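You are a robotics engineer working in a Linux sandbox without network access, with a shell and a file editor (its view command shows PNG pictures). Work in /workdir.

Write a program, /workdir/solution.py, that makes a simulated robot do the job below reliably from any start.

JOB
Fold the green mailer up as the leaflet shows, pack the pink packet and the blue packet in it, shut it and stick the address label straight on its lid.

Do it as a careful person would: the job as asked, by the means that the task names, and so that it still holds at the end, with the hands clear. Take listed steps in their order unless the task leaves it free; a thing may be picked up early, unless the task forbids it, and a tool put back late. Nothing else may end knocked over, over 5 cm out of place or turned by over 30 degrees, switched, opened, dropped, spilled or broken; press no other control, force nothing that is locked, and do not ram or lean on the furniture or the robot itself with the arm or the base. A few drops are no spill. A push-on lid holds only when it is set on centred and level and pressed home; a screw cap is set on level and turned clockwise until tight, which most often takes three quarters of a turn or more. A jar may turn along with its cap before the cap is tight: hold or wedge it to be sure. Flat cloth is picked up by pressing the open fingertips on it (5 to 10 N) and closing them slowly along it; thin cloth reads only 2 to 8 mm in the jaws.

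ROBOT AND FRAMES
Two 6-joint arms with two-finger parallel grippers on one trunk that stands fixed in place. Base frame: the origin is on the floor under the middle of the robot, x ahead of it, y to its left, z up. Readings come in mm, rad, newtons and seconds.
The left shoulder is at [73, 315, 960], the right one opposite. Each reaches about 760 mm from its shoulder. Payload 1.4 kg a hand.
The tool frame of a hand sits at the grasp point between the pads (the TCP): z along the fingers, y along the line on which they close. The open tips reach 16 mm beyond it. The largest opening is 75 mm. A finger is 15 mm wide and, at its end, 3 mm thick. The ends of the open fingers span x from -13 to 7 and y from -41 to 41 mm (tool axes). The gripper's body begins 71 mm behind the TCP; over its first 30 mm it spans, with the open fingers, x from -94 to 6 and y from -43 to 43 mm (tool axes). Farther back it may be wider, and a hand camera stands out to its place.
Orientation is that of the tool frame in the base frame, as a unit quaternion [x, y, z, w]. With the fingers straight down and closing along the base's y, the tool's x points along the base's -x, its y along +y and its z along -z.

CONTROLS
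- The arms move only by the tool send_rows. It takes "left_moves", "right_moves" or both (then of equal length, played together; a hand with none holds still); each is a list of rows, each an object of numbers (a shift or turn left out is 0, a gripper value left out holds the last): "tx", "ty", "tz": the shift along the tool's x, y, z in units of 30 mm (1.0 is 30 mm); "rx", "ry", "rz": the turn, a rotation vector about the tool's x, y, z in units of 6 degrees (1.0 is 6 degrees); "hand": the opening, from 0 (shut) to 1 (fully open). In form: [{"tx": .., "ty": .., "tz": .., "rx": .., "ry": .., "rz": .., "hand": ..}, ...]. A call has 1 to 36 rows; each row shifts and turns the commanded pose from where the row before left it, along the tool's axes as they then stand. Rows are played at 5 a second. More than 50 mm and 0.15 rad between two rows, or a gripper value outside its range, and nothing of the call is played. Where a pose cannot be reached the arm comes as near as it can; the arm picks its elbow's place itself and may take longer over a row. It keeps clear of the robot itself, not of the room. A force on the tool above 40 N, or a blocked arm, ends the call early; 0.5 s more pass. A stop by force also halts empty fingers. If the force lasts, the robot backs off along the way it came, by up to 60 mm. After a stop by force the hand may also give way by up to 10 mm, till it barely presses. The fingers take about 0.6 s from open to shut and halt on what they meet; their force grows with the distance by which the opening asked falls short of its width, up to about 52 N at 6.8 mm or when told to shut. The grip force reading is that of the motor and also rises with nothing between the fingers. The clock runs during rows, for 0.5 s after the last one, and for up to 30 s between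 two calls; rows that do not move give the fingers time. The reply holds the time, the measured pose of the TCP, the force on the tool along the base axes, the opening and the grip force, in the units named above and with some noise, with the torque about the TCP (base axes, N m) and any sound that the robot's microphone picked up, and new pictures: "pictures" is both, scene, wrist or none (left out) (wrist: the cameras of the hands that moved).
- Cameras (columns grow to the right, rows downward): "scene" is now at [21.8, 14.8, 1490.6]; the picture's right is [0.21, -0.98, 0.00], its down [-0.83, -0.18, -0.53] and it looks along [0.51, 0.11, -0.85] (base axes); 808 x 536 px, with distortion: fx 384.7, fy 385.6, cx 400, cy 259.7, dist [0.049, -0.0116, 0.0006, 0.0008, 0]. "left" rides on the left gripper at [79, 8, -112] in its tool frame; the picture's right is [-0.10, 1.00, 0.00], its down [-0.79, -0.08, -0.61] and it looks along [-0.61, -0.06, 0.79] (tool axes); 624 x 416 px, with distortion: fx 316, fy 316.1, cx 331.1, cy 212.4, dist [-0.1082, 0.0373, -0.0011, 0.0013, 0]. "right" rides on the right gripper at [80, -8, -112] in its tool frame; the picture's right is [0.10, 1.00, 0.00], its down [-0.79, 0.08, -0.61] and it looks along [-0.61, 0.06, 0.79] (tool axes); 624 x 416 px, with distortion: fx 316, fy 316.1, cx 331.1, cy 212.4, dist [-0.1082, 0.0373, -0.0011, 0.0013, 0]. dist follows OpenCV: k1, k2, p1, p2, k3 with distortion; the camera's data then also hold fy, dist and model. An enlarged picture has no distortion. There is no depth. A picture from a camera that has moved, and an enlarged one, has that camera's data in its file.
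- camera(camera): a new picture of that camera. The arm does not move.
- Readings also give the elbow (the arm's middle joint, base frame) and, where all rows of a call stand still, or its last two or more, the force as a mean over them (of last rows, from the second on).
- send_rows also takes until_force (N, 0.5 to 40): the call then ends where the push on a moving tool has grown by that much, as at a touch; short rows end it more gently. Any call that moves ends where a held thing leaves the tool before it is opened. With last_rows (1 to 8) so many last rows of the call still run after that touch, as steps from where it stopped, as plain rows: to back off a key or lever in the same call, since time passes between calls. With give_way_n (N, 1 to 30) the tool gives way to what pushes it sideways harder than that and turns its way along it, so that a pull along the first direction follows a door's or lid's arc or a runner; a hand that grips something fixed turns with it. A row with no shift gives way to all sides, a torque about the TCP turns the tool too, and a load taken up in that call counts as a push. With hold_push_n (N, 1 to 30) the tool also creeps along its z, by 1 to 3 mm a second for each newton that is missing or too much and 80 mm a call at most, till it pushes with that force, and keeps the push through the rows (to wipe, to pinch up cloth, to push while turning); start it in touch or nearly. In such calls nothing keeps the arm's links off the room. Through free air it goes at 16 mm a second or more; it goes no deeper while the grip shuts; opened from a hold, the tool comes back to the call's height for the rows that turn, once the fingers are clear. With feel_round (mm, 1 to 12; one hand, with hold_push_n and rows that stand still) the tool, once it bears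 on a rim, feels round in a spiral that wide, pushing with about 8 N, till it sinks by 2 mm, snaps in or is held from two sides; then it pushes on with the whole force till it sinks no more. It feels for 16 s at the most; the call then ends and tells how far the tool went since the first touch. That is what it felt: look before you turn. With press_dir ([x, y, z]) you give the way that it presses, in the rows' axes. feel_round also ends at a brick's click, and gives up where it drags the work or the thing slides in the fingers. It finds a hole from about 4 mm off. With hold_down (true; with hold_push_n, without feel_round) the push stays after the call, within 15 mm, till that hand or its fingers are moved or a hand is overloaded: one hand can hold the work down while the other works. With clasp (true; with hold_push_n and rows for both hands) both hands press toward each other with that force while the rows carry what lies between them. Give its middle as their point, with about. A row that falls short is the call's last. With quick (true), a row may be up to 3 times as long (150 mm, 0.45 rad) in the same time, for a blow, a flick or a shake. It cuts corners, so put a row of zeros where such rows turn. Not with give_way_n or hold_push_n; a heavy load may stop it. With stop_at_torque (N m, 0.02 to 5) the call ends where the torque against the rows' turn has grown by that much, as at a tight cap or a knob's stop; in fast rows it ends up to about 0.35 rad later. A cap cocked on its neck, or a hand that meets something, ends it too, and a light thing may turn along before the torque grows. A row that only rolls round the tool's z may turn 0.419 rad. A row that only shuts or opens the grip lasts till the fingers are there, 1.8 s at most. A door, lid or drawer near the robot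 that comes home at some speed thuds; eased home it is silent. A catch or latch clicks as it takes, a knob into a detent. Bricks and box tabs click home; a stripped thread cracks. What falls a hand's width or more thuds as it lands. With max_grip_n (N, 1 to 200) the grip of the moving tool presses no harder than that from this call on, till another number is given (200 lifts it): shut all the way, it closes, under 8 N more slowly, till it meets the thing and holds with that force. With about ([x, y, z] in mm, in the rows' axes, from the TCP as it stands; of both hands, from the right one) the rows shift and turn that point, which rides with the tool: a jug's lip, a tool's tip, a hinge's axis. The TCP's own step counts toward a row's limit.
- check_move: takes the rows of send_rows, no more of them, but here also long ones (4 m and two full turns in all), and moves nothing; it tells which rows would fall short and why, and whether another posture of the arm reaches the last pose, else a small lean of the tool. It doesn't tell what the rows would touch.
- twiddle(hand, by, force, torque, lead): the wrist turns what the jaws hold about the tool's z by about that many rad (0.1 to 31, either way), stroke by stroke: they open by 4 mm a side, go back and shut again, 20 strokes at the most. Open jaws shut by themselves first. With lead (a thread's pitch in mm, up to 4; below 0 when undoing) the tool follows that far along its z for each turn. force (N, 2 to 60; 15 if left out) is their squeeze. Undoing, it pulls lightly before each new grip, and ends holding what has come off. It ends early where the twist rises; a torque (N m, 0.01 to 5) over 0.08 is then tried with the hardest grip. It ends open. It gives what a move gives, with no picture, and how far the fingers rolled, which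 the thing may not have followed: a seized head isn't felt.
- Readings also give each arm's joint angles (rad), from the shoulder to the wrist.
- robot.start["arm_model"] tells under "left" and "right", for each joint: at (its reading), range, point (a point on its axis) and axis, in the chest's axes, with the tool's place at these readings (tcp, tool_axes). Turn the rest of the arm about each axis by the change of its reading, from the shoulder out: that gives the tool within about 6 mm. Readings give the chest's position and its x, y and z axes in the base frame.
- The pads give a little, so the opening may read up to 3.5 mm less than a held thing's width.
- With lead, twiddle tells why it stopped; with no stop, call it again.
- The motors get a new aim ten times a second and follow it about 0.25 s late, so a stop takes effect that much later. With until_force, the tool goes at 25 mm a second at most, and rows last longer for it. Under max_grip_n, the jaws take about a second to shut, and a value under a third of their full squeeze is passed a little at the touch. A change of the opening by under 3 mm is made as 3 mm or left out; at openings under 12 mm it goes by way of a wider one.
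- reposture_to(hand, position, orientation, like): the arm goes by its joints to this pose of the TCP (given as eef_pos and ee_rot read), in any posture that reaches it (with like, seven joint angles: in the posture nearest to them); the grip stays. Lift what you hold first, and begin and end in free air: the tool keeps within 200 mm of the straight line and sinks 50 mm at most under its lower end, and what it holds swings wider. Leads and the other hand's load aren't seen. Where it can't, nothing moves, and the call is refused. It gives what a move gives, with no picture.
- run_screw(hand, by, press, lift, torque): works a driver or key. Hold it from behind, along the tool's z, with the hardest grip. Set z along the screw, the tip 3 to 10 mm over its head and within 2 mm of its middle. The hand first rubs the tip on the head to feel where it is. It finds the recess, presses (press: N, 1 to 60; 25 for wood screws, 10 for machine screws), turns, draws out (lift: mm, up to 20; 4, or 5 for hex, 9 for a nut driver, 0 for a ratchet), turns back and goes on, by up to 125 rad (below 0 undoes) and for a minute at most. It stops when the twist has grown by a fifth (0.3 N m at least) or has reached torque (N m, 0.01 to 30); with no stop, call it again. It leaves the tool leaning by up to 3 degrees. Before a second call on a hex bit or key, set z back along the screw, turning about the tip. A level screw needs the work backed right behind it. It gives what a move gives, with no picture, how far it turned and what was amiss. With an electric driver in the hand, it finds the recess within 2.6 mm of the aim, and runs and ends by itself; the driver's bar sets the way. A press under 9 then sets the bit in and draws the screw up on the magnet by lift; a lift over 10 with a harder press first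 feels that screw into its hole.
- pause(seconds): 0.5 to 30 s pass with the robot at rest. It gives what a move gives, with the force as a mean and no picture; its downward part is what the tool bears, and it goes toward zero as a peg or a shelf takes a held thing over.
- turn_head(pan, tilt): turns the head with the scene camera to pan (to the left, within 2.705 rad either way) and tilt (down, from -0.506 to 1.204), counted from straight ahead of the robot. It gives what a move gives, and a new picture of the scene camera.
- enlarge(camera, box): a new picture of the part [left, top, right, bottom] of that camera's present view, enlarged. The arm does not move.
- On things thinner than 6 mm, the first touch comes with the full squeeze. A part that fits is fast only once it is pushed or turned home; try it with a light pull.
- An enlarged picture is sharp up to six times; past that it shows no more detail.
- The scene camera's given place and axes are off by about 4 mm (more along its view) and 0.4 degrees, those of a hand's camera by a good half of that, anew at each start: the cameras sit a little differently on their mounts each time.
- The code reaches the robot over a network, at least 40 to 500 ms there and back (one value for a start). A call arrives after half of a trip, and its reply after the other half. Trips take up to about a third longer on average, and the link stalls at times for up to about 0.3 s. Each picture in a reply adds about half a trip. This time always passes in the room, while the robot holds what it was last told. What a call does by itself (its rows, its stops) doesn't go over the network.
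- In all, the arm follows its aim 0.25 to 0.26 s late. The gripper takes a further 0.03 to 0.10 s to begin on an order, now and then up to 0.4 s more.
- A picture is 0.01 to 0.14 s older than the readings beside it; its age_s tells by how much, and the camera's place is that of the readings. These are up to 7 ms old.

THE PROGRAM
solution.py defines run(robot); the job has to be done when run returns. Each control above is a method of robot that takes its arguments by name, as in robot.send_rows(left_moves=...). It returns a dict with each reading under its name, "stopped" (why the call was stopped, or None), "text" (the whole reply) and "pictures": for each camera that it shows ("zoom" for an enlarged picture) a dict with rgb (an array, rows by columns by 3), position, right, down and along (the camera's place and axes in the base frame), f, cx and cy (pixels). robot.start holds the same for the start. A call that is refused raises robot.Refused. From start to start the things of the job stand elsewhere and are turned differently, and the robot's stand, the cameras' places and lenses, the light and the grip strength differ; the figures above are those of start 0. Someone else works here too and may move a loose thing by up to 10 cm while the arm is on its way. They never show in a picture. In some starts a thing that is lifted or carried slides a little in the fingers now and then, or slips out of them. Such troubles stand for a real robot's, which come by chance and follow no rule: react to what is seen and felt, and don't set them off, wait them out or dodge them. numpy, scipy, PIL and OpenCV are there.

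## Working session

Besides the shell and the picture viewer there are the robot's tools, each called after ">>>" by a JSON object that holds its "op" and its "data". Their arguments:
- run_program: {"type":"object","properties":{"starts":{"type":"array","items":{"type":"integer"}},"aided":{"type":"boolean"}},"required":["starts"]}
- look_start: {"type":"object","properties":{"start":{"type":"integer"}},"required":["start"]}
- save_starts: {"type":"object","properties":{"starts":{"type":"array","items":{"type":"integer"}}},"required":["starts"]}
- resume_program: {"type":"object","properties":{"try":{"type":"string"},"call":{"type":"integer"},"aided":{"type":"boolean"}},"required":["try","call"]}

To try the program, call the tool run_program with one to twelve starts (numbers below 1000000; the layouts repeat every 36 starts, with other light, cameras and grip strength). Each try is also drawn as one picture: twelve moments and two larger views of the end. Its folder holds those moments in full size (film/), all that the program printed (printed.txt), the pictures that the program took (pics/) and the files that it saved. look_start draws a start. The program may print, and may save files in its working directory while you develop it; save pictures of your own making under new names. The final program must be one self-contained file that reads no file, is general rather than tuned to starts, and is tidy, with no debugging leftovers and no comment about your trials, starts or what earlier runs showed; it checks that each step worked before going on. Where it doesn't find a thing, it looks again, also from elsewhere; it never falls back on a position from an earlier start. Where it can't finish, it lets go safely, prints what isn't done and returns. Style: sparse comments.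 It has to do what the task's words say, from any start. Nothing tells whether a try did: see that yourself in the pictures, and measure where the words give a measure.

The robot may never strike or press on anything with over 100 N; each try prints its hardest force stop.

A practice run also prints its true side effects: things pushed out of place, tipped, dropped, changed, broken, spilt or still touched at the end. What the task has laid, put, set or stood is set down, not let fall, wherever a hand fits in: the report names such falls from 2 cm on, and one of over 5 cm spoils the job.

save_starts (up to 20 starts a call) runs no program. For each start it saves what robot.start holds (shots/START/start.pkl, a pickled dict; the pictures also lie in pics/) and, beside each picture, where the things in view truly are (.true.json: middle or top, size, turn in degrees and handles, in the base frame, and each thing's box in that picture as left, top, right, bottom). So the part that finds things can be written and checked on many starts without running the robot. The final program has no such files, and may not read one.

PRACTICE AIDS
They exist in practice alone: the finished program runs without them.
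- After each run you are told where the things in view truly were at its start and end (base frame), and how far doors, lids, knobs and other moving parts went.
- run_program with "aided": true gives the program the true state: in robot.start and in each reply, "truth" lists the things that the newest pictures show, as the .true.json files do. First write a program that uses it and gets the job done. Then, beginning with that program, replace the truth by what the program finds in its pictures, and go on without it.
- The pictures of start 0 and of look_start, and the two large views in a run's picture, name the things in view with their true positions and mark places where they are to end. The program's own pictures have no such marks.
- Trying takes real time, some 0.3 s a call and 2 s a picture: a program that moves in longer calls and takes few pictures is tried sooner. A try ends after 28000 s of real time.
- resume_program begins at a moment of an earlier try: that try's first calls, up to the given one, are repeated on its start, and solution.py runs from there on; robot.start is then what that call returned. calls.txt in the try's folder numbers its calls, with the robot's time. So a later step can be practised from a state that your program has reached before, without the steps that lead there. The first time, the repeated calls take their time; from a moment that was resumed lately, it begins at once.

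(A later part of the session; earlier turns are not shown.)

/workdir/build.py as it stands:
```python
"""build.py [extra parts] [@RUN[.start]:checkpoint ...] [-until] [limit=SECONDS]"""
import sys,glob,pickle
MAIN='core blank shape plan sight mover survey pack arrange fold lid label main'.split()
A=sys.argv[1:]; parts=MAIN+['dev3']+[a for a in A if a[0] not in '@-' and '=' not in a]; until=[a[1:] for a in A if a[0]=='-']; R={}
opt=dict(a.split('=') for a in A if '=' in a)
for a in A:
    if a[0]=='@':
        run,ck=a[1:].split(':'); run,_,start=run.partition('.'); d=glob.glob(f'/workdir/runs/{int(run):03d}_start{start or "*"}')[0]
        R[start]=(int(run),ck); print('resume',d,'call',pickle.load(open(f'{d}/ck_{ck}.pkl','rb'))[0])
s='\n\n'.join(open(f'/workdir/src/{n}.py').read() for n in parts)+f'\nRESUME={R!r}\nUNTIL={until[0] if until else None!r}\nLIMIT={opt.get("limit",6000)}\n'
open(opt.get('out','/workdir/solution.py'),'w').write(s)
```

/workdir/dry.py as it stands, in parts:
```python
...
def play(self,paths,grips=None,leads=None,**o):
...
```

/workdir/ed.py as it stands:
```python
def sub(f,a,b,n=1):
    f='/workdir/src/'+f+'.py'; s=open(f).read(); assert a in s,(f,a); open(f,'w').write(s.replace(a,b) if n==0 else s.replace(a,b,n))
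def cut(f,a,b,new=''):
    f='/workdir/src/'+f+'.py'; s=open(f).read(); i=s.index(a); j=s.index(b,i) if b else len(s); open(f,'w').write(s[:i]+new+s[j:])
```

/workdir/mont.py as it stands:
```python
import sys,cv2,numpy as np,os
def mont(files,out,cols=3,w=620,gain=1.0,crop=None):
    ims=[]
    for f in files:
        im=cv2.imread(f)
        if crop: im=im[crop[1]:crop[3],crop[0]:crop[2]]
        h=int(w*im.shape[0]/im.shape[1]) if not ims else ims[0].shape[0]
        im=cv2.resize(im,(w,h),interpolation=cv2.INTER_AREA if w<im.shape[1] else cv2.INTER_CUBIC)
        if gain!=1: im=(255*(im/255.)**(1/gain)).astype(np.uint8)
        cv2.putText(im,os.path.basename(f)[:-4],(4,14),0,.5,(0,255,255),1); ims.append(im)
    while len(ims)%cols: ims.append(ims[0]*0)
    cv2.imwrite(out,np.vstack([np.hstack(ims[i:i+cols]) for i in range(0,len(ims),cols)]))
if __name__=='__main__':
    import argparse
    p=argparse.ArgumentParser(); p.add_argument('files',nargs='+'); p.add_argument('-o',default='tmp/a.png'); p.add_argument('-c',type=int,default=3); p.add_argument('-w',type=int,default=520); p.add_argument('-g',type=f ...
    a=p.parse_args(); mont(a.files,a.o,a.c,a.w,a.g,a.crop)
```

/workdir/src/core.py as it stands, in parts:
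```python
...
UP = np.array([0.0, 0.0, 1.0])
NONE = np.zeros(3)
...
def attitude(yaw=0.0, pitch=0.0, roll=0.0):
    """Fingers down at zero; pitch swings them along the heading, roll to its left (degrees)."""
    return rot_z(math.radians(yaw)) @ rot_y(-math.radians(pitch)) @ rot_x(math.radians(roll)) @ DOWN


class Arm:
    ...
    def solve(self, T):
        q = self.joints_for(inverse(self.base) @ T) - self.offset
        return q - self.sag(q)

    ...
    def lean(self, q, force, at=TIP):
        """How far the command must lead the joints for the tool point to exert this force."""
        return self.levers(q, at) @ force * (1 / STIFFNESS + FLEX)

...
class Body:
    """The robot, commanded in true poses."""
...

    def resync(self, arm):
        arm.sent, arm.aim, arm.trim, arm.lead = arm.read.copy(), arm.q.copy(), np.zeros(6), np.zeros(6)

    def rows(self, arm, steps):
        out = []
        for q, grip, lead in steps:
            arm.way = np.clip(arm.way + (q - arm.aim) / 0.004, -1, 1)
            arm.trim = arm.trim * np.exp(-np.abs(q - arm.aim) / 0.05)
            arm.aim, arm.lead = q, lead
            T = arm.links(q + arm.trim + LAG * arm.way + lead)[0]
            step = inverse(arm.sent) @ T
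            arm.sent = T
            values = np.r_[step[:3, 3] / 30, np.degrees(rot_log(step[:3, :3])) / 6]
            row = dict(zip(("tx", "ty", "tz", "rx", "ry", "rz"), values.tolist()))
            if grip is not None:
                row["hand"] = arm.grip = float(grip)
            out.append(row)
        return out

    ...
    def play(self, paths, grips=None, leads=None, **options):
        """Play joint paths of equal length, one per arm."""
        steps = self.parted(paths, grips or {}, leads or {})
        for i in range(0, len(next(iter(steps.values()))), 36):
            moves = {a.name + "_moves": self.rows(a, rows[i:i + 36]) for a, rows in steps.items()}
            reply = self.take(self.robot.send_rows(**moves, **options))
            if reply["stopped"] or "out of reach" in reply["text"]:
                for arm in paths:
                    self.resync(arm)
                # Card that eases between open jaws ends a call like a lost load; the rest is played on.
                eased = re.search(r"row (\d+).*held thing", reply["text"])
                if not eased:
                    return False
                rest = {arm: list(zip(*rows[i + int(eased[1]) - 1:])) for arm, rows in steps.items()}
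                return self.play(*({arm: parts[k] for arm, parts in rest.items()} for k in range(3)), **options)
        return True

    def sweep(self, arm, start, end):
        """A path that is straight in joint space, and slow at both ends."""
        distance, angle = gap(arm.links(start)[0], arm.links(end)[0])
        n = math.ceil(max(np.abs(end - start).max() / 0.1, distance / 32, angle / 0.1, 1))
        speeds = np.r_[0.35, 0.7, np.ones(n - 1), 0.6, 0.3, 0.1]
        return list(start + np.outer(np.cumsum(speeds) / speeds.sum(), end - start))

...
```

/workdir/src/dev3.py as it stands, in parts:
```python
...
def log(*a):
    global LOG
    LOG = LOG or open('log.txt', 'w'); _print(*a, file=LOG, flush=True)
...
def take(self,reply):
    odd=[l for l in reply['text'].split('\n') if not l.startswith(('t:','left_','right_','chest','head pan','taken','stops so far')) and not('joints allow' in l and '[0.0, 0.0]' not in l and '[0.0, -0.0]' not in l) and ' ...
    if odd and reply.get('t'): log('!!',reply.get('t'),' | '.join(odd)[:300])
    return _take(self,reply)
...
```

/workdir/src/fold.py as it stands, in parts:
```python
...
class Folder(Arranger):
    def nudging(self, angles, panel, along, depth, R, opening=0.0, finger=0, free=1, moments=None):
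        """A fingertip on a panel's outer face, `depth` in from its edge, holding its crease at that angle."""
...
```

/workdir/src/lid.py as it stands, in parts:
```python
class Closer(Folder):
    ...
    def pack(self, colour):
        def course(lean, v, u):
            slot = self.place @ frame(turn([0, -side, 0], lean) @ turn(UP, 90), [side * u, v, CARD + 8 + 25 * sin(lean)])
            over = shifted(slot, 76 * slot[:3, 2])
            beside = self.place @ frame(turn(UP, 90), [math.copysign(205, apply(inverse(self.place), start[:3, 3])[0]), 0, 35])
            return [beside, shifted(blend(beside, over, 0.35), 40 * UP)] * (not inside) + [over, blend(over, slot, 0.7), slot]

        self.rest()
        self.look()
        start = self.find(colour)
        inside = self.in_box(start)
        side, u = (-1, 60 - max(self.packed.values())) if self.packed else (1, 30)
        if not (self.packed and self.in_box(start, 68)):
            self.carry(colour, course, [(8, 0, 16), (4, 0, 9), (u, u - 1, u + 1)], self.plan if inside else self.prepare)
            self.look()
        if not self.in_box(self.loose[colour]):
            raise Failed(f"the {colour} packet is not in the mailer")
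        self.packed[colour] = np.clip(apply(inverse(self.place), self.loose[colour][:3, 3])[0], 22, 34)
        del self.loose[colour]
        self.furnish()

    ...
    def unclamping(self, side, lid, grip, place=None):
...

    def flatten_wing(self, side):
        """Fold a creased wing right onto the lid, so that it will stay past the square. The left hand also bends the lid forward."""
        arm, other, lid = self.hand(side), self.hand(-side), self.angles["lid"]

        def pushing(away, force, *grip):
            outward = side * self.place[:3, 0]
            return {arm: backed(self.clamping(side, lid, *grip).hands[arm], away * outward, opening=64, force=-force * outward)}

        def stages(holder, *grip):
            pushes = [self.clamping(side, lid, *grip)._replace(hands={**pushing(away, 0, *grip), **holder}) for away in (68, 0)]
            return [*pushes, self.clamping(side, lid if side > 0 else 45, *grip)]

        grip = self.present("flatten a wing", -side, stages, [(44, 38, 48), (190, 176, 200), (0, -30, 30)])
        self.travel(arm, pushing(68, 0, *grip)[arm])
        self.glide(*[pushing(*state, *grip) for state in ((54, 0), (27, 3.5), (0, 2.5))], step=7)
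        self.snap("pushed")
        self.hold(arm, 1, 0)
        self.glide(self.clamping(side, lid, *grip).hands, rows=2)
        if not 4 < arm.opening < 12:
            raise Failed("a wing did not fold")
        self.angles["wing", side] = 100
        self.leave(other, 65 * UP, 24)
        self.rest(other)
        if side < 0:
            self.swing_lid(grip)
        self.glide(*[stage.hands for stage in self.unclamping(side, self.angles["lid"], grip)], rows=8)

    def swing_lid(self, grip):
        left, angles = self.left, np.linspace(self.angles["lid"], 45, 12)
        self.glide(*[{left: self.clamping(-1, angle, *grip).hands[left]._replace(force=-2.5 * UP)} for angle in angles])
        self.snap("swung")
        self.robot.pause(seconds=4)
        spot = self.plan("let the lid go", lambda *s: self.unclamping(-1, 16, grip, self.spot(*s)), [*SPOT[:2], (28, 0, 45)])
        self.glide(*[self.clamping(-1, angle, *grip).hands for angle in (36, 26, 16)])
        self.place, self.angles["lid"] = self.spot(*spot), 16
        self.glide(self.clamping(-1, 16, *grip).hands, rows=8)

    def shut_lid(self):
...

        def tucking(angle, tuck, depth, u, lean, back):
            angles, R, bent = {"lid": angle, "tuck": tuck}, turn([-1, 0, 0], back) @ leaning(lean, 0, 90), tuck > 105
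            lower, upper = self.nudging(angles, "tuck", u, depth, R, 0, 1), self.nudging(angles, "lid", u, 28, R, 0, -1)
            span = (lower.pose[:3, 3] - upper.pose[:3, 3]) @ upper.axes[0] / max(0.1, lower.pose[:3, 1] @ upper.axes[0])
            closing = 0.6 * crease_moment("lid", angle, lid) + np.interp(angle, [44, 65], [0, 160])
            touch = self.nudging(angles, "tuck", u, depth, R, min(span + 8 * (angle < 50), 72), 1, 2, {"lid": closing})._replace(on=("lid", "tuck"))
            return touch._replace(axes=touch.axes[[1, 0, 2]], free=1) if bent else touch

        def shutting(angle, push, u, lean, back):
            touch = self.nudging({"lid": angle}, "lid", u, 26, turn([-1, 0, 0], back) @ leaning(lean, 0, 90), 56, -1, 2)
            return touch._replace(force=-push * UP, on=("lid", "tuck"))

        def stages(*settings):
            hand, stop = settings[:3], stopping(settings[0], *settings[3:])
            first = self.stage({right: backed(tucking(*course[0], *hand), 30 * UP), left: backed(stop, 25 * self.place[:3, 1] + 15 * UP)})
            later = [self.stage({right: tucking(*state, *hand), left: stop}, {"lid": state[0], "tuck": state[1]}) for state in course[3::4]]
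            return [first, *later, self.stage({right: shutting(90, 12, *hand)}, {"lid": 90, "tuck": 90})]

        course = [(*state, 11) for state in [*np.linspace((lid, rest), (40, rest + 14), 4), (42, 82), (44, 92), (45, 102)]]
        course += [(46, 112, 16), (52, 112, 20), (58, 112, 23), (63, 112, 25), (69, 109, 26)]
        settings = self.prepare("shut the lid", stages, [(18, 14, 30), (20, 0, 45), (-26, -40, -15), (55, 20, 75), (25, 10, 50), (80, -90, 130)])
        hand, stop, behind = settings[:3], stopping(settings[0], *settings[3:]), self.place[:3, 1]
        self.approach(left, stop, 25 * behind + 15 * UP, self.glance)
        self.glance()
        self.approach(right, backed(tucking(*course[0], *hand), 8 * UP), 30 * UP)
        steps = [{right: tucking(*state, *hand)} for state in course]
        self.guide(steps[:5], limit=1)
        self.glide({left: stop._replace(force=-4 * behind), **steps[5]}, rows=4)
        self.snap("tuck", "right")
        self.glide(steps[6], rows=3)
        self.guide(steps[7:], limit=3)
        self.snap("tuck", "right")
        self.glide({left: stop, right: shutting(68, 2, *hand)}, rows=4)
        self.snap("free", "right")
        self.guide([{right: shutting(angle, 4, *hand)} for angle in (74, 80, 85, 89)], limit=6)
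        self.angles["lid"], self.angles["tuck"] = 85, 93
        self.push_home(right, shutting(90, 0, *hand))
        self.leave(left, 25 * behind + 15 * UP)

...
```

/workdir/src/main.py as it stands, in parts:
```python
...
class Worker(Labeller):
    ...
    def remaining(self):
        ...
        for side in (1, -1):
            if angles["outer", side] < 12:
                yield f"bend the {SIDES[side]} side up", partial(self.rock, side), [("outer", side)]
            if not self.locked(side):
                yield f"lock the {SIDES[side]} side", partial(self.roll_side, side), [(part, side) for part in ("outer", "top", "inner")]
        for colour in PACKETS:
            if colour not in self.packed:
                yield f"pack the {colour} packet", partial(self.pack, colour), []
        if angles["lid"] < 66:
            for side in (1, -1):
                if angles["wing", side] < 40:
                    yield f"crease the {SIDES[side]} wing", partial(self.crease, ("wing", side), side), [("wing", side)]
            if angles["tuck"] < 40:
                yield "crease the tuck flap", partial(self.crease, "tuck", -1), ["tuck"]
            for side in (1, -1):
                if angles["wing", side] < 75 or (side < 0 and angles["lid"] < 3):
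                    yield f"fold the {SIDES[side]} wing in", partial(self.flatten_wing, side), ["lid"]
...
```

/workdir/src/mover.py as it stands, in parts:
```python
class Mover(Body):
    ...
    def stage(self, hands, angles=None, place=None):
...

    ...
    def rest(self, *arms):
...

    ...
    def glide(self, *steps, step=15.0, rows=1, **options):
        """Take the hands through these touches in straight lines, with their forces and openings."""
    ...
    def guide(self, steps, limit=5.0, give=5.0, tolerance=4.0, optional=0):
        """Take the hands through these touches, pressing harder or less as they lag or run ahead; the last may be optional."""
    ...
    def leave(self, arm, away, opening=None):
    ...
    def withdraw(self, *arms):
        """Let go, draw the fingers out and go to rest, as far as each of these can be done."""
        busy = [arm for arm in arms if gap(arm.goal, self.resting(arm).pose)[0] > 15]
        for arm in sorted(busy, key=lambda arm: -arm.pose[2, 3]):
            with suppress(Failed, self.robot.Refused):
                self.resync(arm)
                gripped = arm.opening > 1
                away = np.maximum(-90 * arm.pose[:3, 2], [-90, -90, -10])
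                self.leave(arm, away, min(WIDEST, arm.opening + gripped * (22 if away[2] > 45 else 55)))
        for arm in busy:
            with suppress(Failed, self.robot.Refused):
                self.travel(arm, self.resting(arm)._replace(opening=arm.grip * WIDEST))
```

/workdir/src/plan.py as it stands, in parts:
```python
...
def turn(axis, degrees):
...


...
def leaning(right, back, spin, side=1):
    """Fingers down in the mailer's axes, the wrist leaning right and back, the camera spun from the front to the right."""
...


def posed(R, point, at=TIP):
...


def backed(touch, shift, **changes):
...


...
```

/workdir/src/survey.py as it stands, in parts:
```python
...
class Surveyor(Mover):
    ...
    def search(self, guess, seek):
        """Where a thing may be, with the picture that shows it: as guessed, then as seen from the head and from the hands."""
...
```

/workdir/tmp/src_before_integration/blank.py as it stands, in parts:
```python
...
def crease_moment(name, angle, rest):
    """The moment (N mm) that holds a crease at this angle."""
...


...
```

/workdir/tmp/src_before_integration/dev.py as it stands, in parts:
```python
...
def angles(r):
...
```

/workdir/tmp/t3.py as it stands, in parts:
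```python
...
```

View /workdir/tmp/a.png

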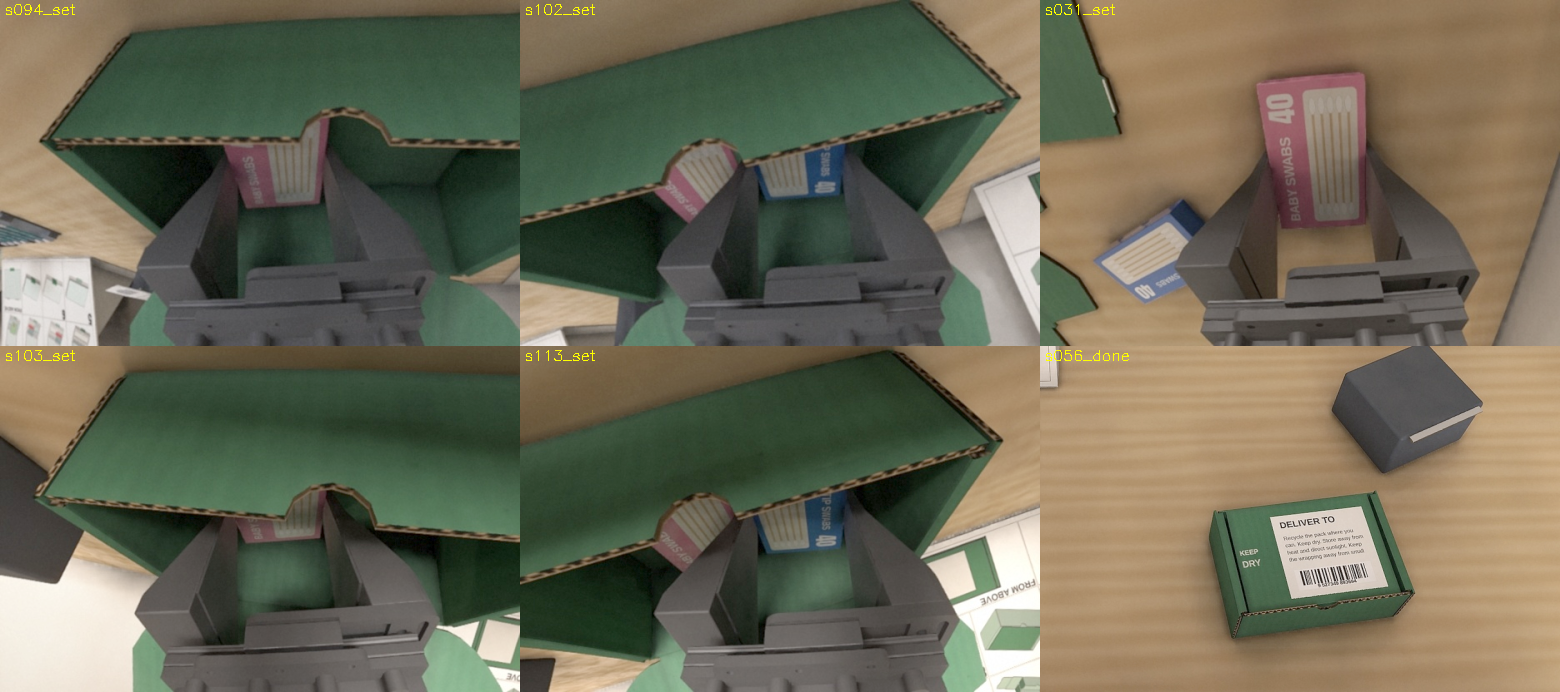

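```bash
cd /workdir && sed -i '2s/.*/sys.path.insert(0,"\/workdir"); from lib import truth; print([(n,x.get("size")) for n,x in truth(12).items() if "packet" in n or "inside" in n])/' tmp/t3.py; python3 tmp/t3.py 83
```

```text
[('pink packet', [82.0, 50.0, 18.0]), ('green mailer inside', [132.0, 91.0]), ('blue packet', [82.0, 50.0, 18.0])]
12
    [-1, 180, 0, 18, 8, 4, 29]  est(28, 10, 0) true(28, 9, -1) [-1. -0. -2.]
    [-1, 180, 0, 21, 11, 5, 31]  est(-33, 5, 0) true(-33, 2, -1) [ 2.  1. -2.]
13
    [-1, 180, 0, 24, 11, 4, 29]  est(24, 3, 0) true(24, 2, 0) [ 1. -4.  1.]
    [-1, 180, 0, 20, 14, 3, 35]  est(-37, 5, 0) true(-38, 4, -1) [ 1. -1.  1.]
14
    [-1, 0, 0, 19, 9, 4, 29]  est(25, 5, 0) true(24, 4, -1) [-0. -2.  0.]
    [-1, 0, 0, 18, 12, 3, 34]  est(-38, 4, 0) true(-39, 0, -2) [ 3. -0. -2.]
15
    [-1, 0, 0, 15, 11, 0, 29]  est(26, 3, 0) true(26, 0, -2) [-1.  1. -1.]
    [-1, 0, 0, 31, 15, 2, 32]  est(-35, 6, 0) true(-36, -1, 0) [-0. -2. -1.]
16
17
    [-1, 0, 0, 19, 9, 3, 29]  est(28, 7, 0) true(27, 5, 0) [ 1. -5.  3.]
    [-1, 0, 0, 22, 11, 3, 31]  est(-33, 7, 0) true(-33, 4, -3) [-0. -0. -0.]
18
    [-1, 0, 0, 15, 5, 2, 28]  est(27, 8, 0) true(29, 6, 0) [-0. -0. -2.]
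    [-1, 180, 0, 18, 9, 4, 31]  est(-30, 5, 0) true(-29, 2, 0) [ 1.  1. -3.]
19
    [-1, 180, 0, 21, 11, 6, 29]  est(25, 9, 0) true(25, 8, -1) [-4. -1. -4.]
    [-1, 180, 0, 20, 11, 6, 33]  est(-35, 8, 0) true(-35, 4, -1) [-1.  1. -3.]
20
    [-1, 0, 0, 18, 7, 4, 29]  est(26, 4, 0) true(27, 2, 1) [-0. -0.  0.]
    [-1, 0, 0, 18, 9, 3, 32]  est(-33, 3, 0) true(-31, 0, 0) [ 2.  2. -1.]
21
    [-1, 180, 0, 17, 7, 4, 29]  est(25, 4, 0) true(24, 3, 0) [ 2. -5.  0.]
    [-1, 180, 0, 20, 13, 3, 34]  est(-35, 4, 0) true(-33, 3, -2) [ 2.  2. -2.]
22
    [-1, 0, 0, 20, 10, 4, 29]  est(31, 5, 0) true(31, 1, 0) [ 1.  0. -3.]
    [-1, 0, 0, 18, 8, 4, 29]  est(-28, 2, 0) true(-27, 1, 0) [ 2.  2. -2.]
23
    [-1, 180, 0, 19, 9, 3, 29]  est(25, 5, 0) true(24, 4, 0) [ 3. -5. -1.]
    [-1, 0, 0, 30, 16, 4, 34]  est(-37, 7, 0) true(-36, 1, -1) [ 1.  2. -4.]
```

```bash
cd /workdir && cat > tmp/e.py <<'EOF'
import sys; sys.path.insert(0,'/workdir')
from ed import *
cut('lid','        def tucking(','        def shutting(','''        def tucking(angle, tuck, depth, u, lean, back):
            moments = {"lid": 0.6 * crease_moment("lid", angle, lid) + np.interp(angle, [43, 62], [0, 240]), "tuck": 0.85 * crease_moment("tuck", tuck, rest)}
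            touch = self.nudging({"lid": angle, "tuck": tuck}, "tuck", u, depth, turn([-1, 0, 0], back) @ leaning(lean, 0, 90), 50, 1, 2, moments)
            touch = touch._replace(on=("lid", "tuck"))
            return touch._replace(axes=touch.axes[[1, 0, 2]], free=1) if tuck > 105 else touch

''')
sub('lid','''        course += [(46, 112, 16), (52, 112, 20), (58, 112, 23), (63, 112, 25), (69, 109, 26)]
''','''        course += [(46, 112, 14), (52, 112, 16), (59, 112, 18), (66, 112, 18), (73, 107, 18)]
''')
sub('lid','self.guide(steps[7:], limit=3)','self.guide(steps[7:], limit=4, give=2)')
sub('lid','shutting(68, 2, *hand)','shutting(72, 2, *hand)')
sub('lid','for angle in (74, 80, 85, 89)','for angle in (78, 84, 89)')
sub('lid','''(-1, 60 - max(self.packed.values())) if self.packed else (1, 30)''','''(-1, 57 - max(self.packed.values())) if self.packed else (1, 35)''')
sub('lid','[0], 22, 34)','[0], 27, 38)')
cut('lid','''        self.leave(other, 65 * UP, 24)
        self.rest(other)
        if side < 0''','    def swing_lid','''        if side < 0:
            self.leave(other, 65 * UP, 24)
            self.rest(other)
            self.swing_lid(grip)
        self.glide(*[stage.hands for stage in self.unclamping(side, self.angles["lid"], grip)], rows=8)
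        if side > 0:
            self.leave(other, 65 * UP, 24)

''')
EOF
python3 tmp/e.py; python3 build.py x1 @83.12:20 limit=1500 "-take the label"
```

```text
resume /workdir/runs/083_start12 call 633
```

>>> {"op": "resume_program", "data": {"try": "runs/083_start12", "call": 633, "aided": true}}

```text
start 12: the program ran to its end; ended at 1628 s after 79 calls; force stops 0; side effects: none; picture: runs/087_start12/film.png
truly, at the start (base frame, mm): green mailer middle [393.0, -107.0, 741.0], turned -57.0 degrees; pink packet middle [340.0, 386.0, 749.0], turned 166.0 degrees; green mailer inside top [396.0, -105.0, 743.0], turned -57.0 degrees; blue packet middle [467.0, 262.0, 749.0], turned -14.0 degrees; address label middle [540.0, -362.0, 815.0], turned -64.0 degrees; green mailer front wall middle [317.0, -156.0, 741.0], turned to 0.0 degrees (shut 90.0, open 0.0); green mailer left front ear middle [257.0, -62.0, 741.0], turned to -0.0 degrees (shut 90.0, open 0.0); green mailer left inner wall middle [289.0, 52.0, 741.0], turned to 0.0 degrees (shut 90.0, open 0.0); green mailer left wall top middle [308.0, 23.0, 741.0], turned to 0.0 degrees (shut 90.0, open 0.0); green mailer left outer wall middle [327.0, -6.0, 741.0], turned to -0.0 degrees (shut 90.0, open 0.0); green mailer left back ear middle [406.0, 35.0, 741.0], turned to 0.0 degrees (shut 90.0, open 0.0); green mailer right front ear middle [379.0, -249.0, 741.0], turned to -0.0 degrees (shut 90.0, open 0.0); green mailer right outer wall middle [458.0, -207.0, 741.0], turned to -0.0 degrees (shut 90.0, open 0.0); green mailer back wall middle [469.0, -57.0, 741.0], turned to -0.0 degrees (shut 90.0, open 0.0); green mailer left lid wing middle [489.0, 76.0, 741.0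], turned to 0.0 degrees (shut 90.0, open 0.0); green mailer right wall top middle [477.0, -236.0, 741.0], turned to 0.0 degrees (shut 90.0, open 0.0)
truly, at the end (base frame, mm): green mailer middle [275.0, -237.0, 741.0], turned -82.0 degrees; pink packet middle [288.0, -266.0, 752.0], turned -173.0 degrees; address label middle [540.0, -362.0, 815.0], turned -64.0 degrees; green mailer right wall top middle [287.0, -322.0, 805.0], turned to 89.6 degrees (shut 90.0, open 0.0); green mailer right outer wall middle [287.0, -325.0, 773.0], turned to 89.6 degrees (shut 90.0, open 0.0); green mailer right lid wing middle [286.0, -308.0, 779.0], turned to 102.9 degrees (shut 90.0, open 0.0); green mailer right inner wall middle [286.0, -318.0, 774.0], turned to 89.8 degrees (shut 90.0, open 0.0); green mailer right front ear middle [254.0, -326.0, 772.0], turned to 89.5 degrees (shut 90.0, open 0.0); green mailer lid middle [276.0, -237.0, 802.0], turned to 91.5 degrees (shut 90.0, open 0.0); green mailer front wall middle [217.0, -246.0, 773.0], turned to 89.4 degrees (shut 90.0, open 0.0); green mailer tuck flap middle [220.0, -245.0, 772.0], turned to 88.1 degrees (shut 90.0, open 0.0); green mailer back wall middle [333.0, -230.0, 773.0], turned to 90.8 degrees (shut 90.0, open 0.0); teal swab middle [438.0, -551.0, 755.0], turned -1.0 degrees; teal swab middle [437.0, -576.0, 755.0], turned -1.0 degrees; green mailer left wall top middle [264.0, -153.0, 804.0], turned to 90.8 degrees (shut 90.0, open 0.0); green mailer left lid wing middle [267.0, -166.0, 779.0], turned to 103.0 degrees (shut 90.0, open 0.0)
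truly, parts that move: green mailer front wall turns from 90 (shut) to 0 (open) degrees: 0 at the start, 0 to 90.5 on the way, 89.4 at the end; green mailer left front ear turns from 90 (shut) to 0 (open) degrees: -0 at the start, -0 to 89.5 on the way, 89.5 at the end; green mailer left inner wall turns from 90 (shut) to 0 (open) degrees: 0 at the start, 0 to 88.5 on the way, 88.5 at the end; green mailer left wall top turns from 90 (shut) to 0 (open) degrees: 0 at the start, 0 to 90.9 on the way, 90.8 at the end; green mailer left outer wall turns from 90 (shut) to 0 (open) degrees: -0 at the start, -0 to 89.6 on the way, 89.6 at the end; green mailer left back ear turns from 90 (shut) to 0 (open) degrees: 0 at the start, 0 to 0 on the way, 0 at the end; green mailer right front ear turns from 90 (shut) to 0 (open) degrees: -0 at the start, -0 to 89.5 on the way, 89.5 at the end; green mailer right outer wall turns from 90 (shut) to 0 (open) degrees: -0 at the start, -0 to 89.6 on the way, 89.6 at the end
```

```bash
cd /workdir; cat runs/087_start12/log.txt | sed 's/[LR]w=10[23] //g; s/open.*//' | cut -c1-130 | sed -n '12,80p'
```

```text
* s005 g [377, -193, 741] -79 lid=43 tuck=68 
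     r miss [-1.2 -3.3 -1.4] F [1.5 0.3 0. ] extra [-0.7 -0.4] read [3.4 1.3 0. ]
* s006 g [377, -193, 741] -79 lid=47 tuck=78 
     r miss [-1.8 -2.  -1.3] F [1.5 0.3 0. ] extra [-1.  -0.7] read [1.4 1.4 1.1]
* s007 g [378, -193, 741] -79 lid=47 tuck=79 
     r miss [-2.1 -2.6 -1.2] F [1.5 0.3 0. ] extra [-1. -1.] read [ 1.  -0.3  0.4]
* s008 g [378, -193, 741] -79 lid=47 tuck=79 
     r miss [-2.2 -2.3 -1.1] F [1.5 0.3 0. ] extra [-1. -1.] read [ 1.1 -0.7 -1.3]
* s009 g [379, -193, 741] -79 lid=47 tuck=78 
     r miss [-1.9 -1.8 -1.1] F [1.5 0.3 0. ] extra [-1. -1.] read [ 2.1 -0.8 -0.2]
* s010 g [379, -193, 741] -79 lid=47 tuck=78 
     r miss [-1.9 -1.8 -1.1] F [1.5 0.3 0. ] extra [-1. -1.] read [ 1.9 -0.7 -0.6]
* s011 g [379, -193, 741] -79 lid=47 tuck=78 
* s012 tuck [373, -194, 741] -77 lid=49 tuck=94 
     r miss [-9.   4.1 -0.7] F [1.5 3.5 0. ] extra [-1.4] read [0.4 5.9 0.6]
* s013 g [373, -194, 741] -77 lid=53 tuck=114 
     r miss [-3.1  3.4 -1.4] F [1.5 3.5 0. ] extra [-1.9] read [-0.2  5.3  0.6]
* s014 g [373, -194, 742] -77 lid=50 tuck=115 
     r miss [-1.9  3.9 -1. ] F [2.2 3.6 0. ] extra [-2.3] read [2.3 5.4 0.3]
* s015 g [373, -194, 741] -77 lid=55 tuck=115 
     r miss [-1.1  3.3 -0.6] F [3.1 3.7 0. ] extra [-2.5] read [3.9 4.3 0.9]
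* s016 g [373, -194, 741] -77 lid=62 tuck=115 
     r miss [-2.5  3.8 -1. ] F [3.4 3.6 0. ] extra [-3.2] read [2.4 1.7 0.9]
* s017 g [373, -194, 741] -77 lid=69 tuck=115 
     r miss [ 2.6  0.1 -1.5] F [3.1 3.3 0. ] extra [-2.4] read [4.8 4.7 0.6]
* s018 g [373, -194, 741] -77 lid=73 tuck=115 
     r miss [ 2.2 -1.1  0.2] F [3.1 3.3 0. ] extra [-1.8] read [4.5 7.9 0.3]
* s019 g [373, -194, 742] -77 lid=74 tuck=115 
     r miss [ 1.8 -2.4 -0.5] F [3.1 3.3 0. ] extra [-1.3] read [ 4.9  8.1 -0.4]
* s020 g [373, -194, 742] -77 lid=76 tuck=115 
* s021 tuck [373, -194, 742] -77 lid=76 tuck=115 
* s022 free [365, -198, 741] -79 lid=68 tuck=102 
     r miss [11.9  9.1  0.8] F [ 3.9 -0.8 -0. ] extra [1.6 0.6] read [ 9.  -4.2 -1.1]
* s023 g [367, -197, 741] -79 lid=68 tuck=106 
     r miss [11.6  9.1  1.2] F [ 3.9 -0.8 -0. ] extra [3.1 1.3] read [11.9 -3.1  0.9]
* s024 g [367, -197, 741] -79 lid=68 tuck=106 
     r miss [10.8  8.5  1.9] F [ 3.9 -0.8 -0. ] extra [4.5 1.9] read [11.  -0.  -0.8]
* s025 g [367, -197, 742] -79 lid=68 tuck=106 
     r miss [14.1 11.3  2.1] F [ 4.  -0.4 -0. ] extra [6.  2.1] read [19.5 -2.2  1.4]
* s026 g [367, -197, 741] -79 lid=70 tuck=110 
     r miss [12.6 10.7  3.8] F [ 4.  -0.4 -0. ] extra [6.  2.5] read [18.7 -2.6 -0. ]
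* s027 g [367, -197, 742] -79 lid=70 tuck=110 
     r miss [12.6 10.6  3.7] F [ 4.  -0.4 -0. ] extra [6.  2.8] read [18.1 -0.2 -1.2]
* s028 g [367, -197, 742] -79 lid=70 tuck=110 
FAILED the card does not follow the hand
* s029 failed [367, -197, 742] -79 lid=70 tuck=110 
!! 1594.3 right hand out of reach, approached as far as the arm can: row 19 (row 19: joint 4 at its end (1 is at the shoulder); sh
  look s030 171 3 [279, -238, 740] -82 true [275, -238, 741] -82 Rw=103(112) lid=67 tuck=102(76)
== 21 press the lid shut | call 703 t 1594.3 real 242 cpu 2
  plan press the lid [1, 35, 0, 90] {}
* s031 pressed [275, -238, 741] -82 
  home [2. 7. 1.] [ 0. -1. 15.]
  look s032 230 28 [278, -237, 740] -82 true [275, -237, 741] -82 Rw=103(90)
== 22 take the label | call 711 t 1623.2 real 309 cpu 3
UNTIL
```

```bash
cd /workdir && python3 mont.py runs/087_start12/s02[12589]* runs/087_start12/s030* -c 3 -w 520; tail -22 runs/087_start12/calls.txt | cut -c1-200; grep "^!! 1594" runs/087_start12/log.txt
```

```text
691 1570.3 s camera
692 1571.9 s send_rows
693 1572.4 s camera
694 1573.8 s send_rows
695 1574.3 s camera
696 1575.7 s send_rows
697 1576.2 s camera
698 1576.9 s enlarge
699 1579.8 s send_rows
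700 1582.5 s send_rows
701 1589.5 s send_rows
702 1594.3 s send_rows
703 1594.8 s enlarge
704 1600.7 s send_rows
705 1604.7 s send_rows
706 1606.5 s send_rows
707 1615.4 s pause
708 1615.9 s camera
709 1618.4 s send_rows
710 1623.2 s send_rows
711 1623.7 s enlarge
712 1627.2 s turn_head
!! 1594.3 right hand out of reach, approached as far as the arm can: row 19 (row 19: joint 4 at its end (1 is at the shoulder); short by 5.0 mm and 0.035 rad)
```

View /workdir/tmp/a.png

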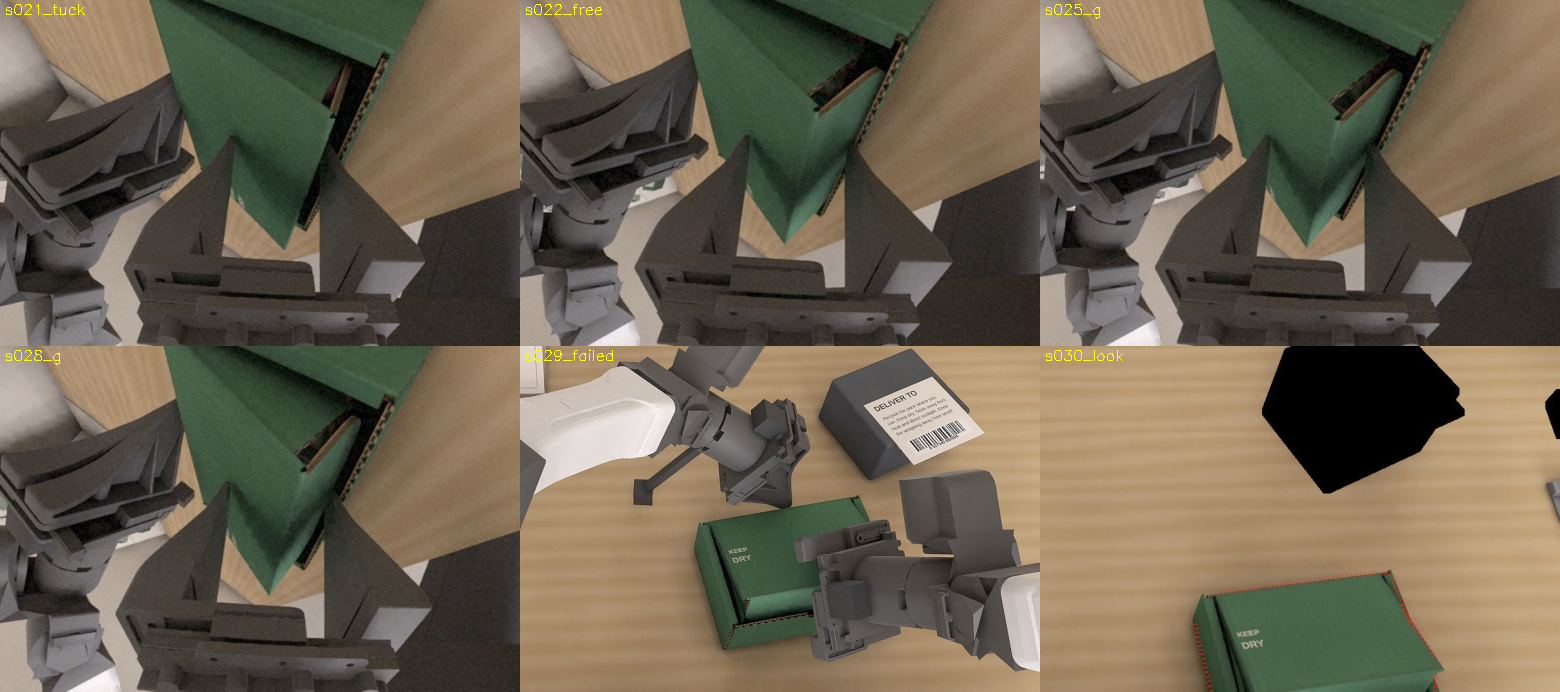

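```bash
cd /workdir && cat > src/x2.py <<'EOF'
def run(robot):
    b=Body(robot); L,R=b.arms
    def go(a,p,f=NONE,**o):
        q=a.solve(posed(attitude(0,10),p)); path=b.sweep(a,a.aim,q)
        return b.play({a:path},{a:0},{a:np.linspace(a.lead,a.lean(q,f),len(path))},**o)
    def tell(t):
        b.take(robot.pause(seconds=1)); log(t,*[(a.read[:3,3],a.sent[:3,3],a.force) for a in b.arms])
    go(L,[400,200,860]); go(R,[400,-250,860]); go(L,[400,200,740],-15*UP); tell('pressed')
    log(robot.check_move(left_moves=[{'tx':0}])['text'])
    go(R,[400,-250,700],until_force=4); tell('right stopped by touch')
    go(R,[400,-250,860]); go(L,[400,200,860]); tell('up')
    r=robot.reposture_to(hand='left',position=L.read[:3,3].tolist(),orientation=Rotation.from_matrix(L.read[:3,:3]).as_quat().tolist()); log(r['text']); b.resync(L); tell('reposture')
    go(L,[400,200,740],-15*UP); tell('pressed')
    r=b.take(robot.send_rows(right_moves=[{'tx':-1.5}]*12)); b.resync(R); tell('right out of reach')
    go(R,[400,-250,860]); go(L,[400,200,860]); tell('up')
    go(L,[400,200,740],-15*UP); tell('pressed')
    try:
        r=robot.reposture_to(hand='left',position=L.read[:3,3].tolist(),orientation=Rotation.from_matrix(L.read[:3,:3]).as_quat().tolist()); log(r['text']); b.resync(L); tell('reposture in contact')
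    except robot.Refused as e: log('refused',e)
EOF
python3 build.py x2
```

```text
(no output)
```

>>> {"op": "run_program", "data": {"starts": [0]}}

```text
start 0: the program ran to its end; ended at 57 s after 23 calls; force stops 0; side effects: order box front is still touched; picture: runs/088_start0/film.png
truly, at the start (base frame, mm): green mailer middle [430.0, 100.0, 742.0], turned -122.0 degrees; pink packet middle [414.0, 411.0, 749.0], turned 113.0 degrees; green mailer inside top [434.0, 97.0, 743.0], turned -122.0 degrees; blue packet middle [561.0, 435.0, 749.0], turned -86.0 degrees; address label middle [653.0, -192.0, 815.0], turned -121.0 degrees; green mailer right inner wall middle [331.0, -62.0, 742.0], turned to -0.0 degrees (shut 90.0, open 0.0); green mailer right wall top middle [349.0, -32.0, 742.0], turned to -0.0 degrees (shut 90.0, open 0.0); green mailer right front ear middle [296.0, 51.0, 742.0], turned to -0.0 degrees (shut 90.0, open 0.0); green mailer right outer wall middle [368.0, -3.0, 742.0], turned to -0.0 degrees (shut 90.0, open 0.0); green mailer right back ear middle [448.0, -42.0, 742.0], turned to -0.0 degrees (shut 90.0, open 0.0); green mailer front wall middle [354.0, 147.0, 742.0], turned to -0.0 degrees (shut 90.0, open 0.0); green mailer back wall middle [508.0, 52.0, 742.0], turned to -0.1 degrees (shut 90.0, open 0.0); green mailer right lid wing middle [531.0, -80.0, 742.0], turned to -0.0 degrees (shut 90.0, open 0.0); green mailer left front ear middle [413.0, 241.0, 742.0], turned to -0.0 degrees (shut 90.0, open 0.0); green mailer lid middle [583.0, 6.0, 742.0], turned to 0.0 degrees (shut 90.0, open 0.0); green mailer left outer wall middle [493.0, 202.0, 742.0], turned to -0.0 degrees (shut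 90.0, open 0.0)
truly, at the end (base frame, mm): green mailer middle [430.0, 100.0, 742.0], turned -122.0 degrees; pink packet middle [414.0, 411.0, 749.0], turned 113.0 degrees; green mailer inside top [434.0, 97.0, 743.0], turned -122.0 degrees; blue packet middle [561.0, 435.0, 749.0], turned -86.0 degrees; address label middle [653.0, -192.0, 815.0], turned -121.0 degrees; green mailer left front ear middle [413.0, 241.0, 742.0], turned to 0.0 degrees (shut 90.0, open 0.0); green mailer front wall middle [354.0, 147.0, 741.0], turned to 0.0 degrees (shut 90.0, open 0.0); green mailer left outer wall middle [493.0, 202.0, 742.0], turned to 0.0 degrees (shut 90.0, open 0.0); green mailer left wall top middle [512.0, 231.0, 742.0], turned to -0.0 degrees (shut 90.0, open 0.0); green mailer left inner wall middle [530.0, 261.0, 742.0], turned to -0.0 degrees (shut 90.0, open 0.0); green mailer right front ear middle [296.0, 51.0, 742.0], turned to -0.0 degrees (shut 90.0, open 0.0); green mailer left back ear middle [565.0, 148.0, 742.0], turned to 0.0 degrees (shut 90.0, open 0.0); green mailer back wall middle [508.0, 52.0, 742.0], turned to -0.0 degrees (shut 90.0, open 0.0); green mailer right outer wall middle [368.0, -3.0, 742.0], turned to 0.0 degrees (shut 90.0, open 0.0); green mailer right inner wall middle [331.0, -62.0, 742.0], turned to -0.0 degrees (shut 90.0, open 0.0); green mailer right wall top middle [349.0, -32.0, 742.0], turned to -0.0 degrees (shut 90.0, open 0.0)
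truly, parts that move: green mailer right inner wall turns from 90 (shut) to 0 (open) degrees: -0 at the start, -0 to -0 on the way, -0 at the end; green mailer right wall top turns from 90 (shut) to 0 (open) degrees: -0 at the start, -0 to -0 on the way, -0 at the end; green mailer right front ear turns from 90 (shut) to 0 (open) degrees: -0 at the start, -0 to -0 on the way, -0 at the end; green mailer right outer wall turns from 90 (shut) to 0 (open) degrees: -0 at the start, -0 to -0 on the way, 0 at the end; green mailer right back ear turns from 90 (shut) to 0 (open) degrees: -0 at the start, -0 to -0 on the way, -0 at the end; green mailer front wall turns from 90 (shut) to 0 (open) degrees: -0 at the start, -0 to -0 on the way, 0 at the end; green mailer back wall turns from 90 (shut) to 0 (open) degrees: -0.1 at the start, -0.1 to -0 on the way, -0 at the end; green mailer right lid wing turns from 90 (shut) to 0 (open) degrees: -0 at the start, -0 to -0 on the way, -0 at the end
```

```bash
cd /workdir && cat runs/088_start0/log.txt | sed 's/array//g' | grep -v "^left_\|^right_\|^chest\|^head" | cut -c1-260
```

```text
pressed (([385.3, 203.6, 757.1]), ([367.3, 209.6, 726.3]), ([ 0. , -0. , 19.1])) (([ 398.6, -250.8,  875.5]), ([ 398.1, -252.3,  872.6]), ([-0.2,  0.2,  0.8]))
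every row is in reach
!! 18.9 stopped in row 7 (right hand): the force on the tool changed by as much as was asked; the commanded pose now lies on the row's line, as far along as the tool got
right stopped by touch (([384. , 204.2, 759.5]), ([367.3, 209.6, 726.3]), ([-0.3,  0.3,  0.9])) (([ 407.9, -248.7,  757.3]), ([ 407.9, -248.7,  757.3]), ([-0.2,  0. ,  0.2]))
up (([409.4, 198.2, 906.6]), ([401.4, 198.9, 881.4]), ([ 0.2,  0.1, -1.1])) (([ 399.2, -252. ,  874. ]), ([ 401.6, -250.6,  881.2]), ([-0.2,  0.2, -1.2]))
t: 29.3
reposture (([409.4, 198.2, 906.2]), ([409.4, 198.2, 906.6]), ([ 0.1,  0.2, -0.3])) (([ 399.2, -252. ,  874. ]), ([ 401.6, -250.6,  881.2]), ([-0.2,  0.3, -1.3]))
pressed (([387.3, 204.3, 756.8]), ([367.2, 209.4, 726.3]), ([-0.4, -0.1, 19.3])) (([ 399.2, -252. ,  874. ]), ([ 401.6, -250.6,  881.2]), ([-0.2,  0.3, -1.4]))
!! 37.8 right hand out of reach, approached as far as the arm can: row 4 (row 4: joint 4 at its end (1 is at the shoulder); short by 19.0 mm and 0.0 rad)
right out of reach (([387.3, 204.3, 756.8]), ([367.2, 209.4, 726.3]), ([-0.5, -0.1, 18.7])) (([ 563.9, -249.9,  913.8]), ([ 563.4, -250. ,  917.4]), ([-1.8, -0.1, -0.3]))
up (([397.3, 200.2, 874.1]), ([401.3, 198.7, 881.4]), ([ 0.4,  0.3, -1.1])) (([ 395.2, -252.4,  874.6]), ([ 399.3, -249.6,  878.2]), ([ 2.3, -0. ,  0. ]))
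pressed (([386.5, 203.6, 756.9]), ([367.2, 209.4, 726.3]), ([-0.7,  0. , 19.2])) (([ 395.2, -252.4,  874.6]), ([ 399.3, -249.6,  878.2]), ([ 2.2, -0.2, -0.2]))
t: 55.0
reposture in contact (([387.2, 202.7, 759.6]), ([386.5, 203.6, 756.9]), ([ 0.4, -0.3,  3.9])) (([ 395.2, -252.4,  874.6]), ([ 399.3, -249.6,  878.2]), ([ 2.3, -0. ,  0.1]))
```

```bash
cd /workdir; cat > tmp/e.py <<'EOF'
import sys; sys.path.insert(0,'/workdir')
from ed import *
cut('core','    def resync','    def rows','''    def resync(self, arm):
        arm.sent, arm.aim, arm.trim, arm.lead = arm.read.copy(), arm.q.copy(), np.zeros(6), np.zeros(6)

    def relax(self, arm):
        """Make the pose that the hand has reached its commanded one."""
        orientation, joints = Rotation.from_matrix(arm.read[:3, :3]).as_quat(), np.insert(arm.q, 2, 0)
        with suppress(self.robot.Refused):
            self.robot.reposture_to(hand=arm.name, position=arm.read[:3, 3].tolist(), orientation=orientation.tolist(), like=joints.tolist())
            self.resync(arm)

''')
cut('core','        for i in range(0, len(next','    def sweep','''        count = max(map(len, steps.values()))
        for i in range(0, count, 36):
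            moves = {a.name + "_moves": self.rows(a, rows[i:i + 36]) for a, rows in steps.items()}
            reply = self.take(self.robot.send_rows(**moves, **options))
            if reply["stopped"] or "out of reach" in reply["text"]:
                steps = {arm: steps.get(arm, [(arm.aim, None, arm.lead)] * count) for arm in self.arms}
                for arm in self.arms if reply["stopped"] else paths:
                    self.resync(arm)
                # Card that eases between open jaws ends a call like a lost load; the rest is played on.
                eased = re.search(r"row (\\d+).*held thing", reply["text"])
                if not eased:
                    return False
                rest = {arm: list(zip(*rows[i + int(eased[1]) - 1:])) for arm, rows in steps.items()}
                return self.play(*({arm: parts[k] for arm, parts in rest.items()} for k in range(3)), **options)
        return True

''')
sub('mover','                self.resync(arm)\n','                self.relax(arm)\n')
sub('lid','(66, 112, 18), (73, 107, 18)','(65, 112, 18), (69, 110, 18)')
sub('lid','leaning(lean, 0, 90), 56, -1, 2)','leaning(lean, 0, 90), 72, -1, 2)')
sub('lid','''        self.glide({left: stop, right: shutting(72, 2, *hand)}, rows=4)
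''','''        self.angles["lid"], self.angles["tuck"] = 70, 102
        self.glide({left: backed(stop, 6 * behind), right: shutting(70, 3, *hand)}, rows=5)
''')
sub('main','if angles["lid"] < 66:','if angles["lid"] < 61:')
EOF
python3 tmp/e.py; python3 build.py x1 @83.12:20 limit=1500 "-take the label"
```

```text
resume /workdir/runs/083_start12 call 633
```

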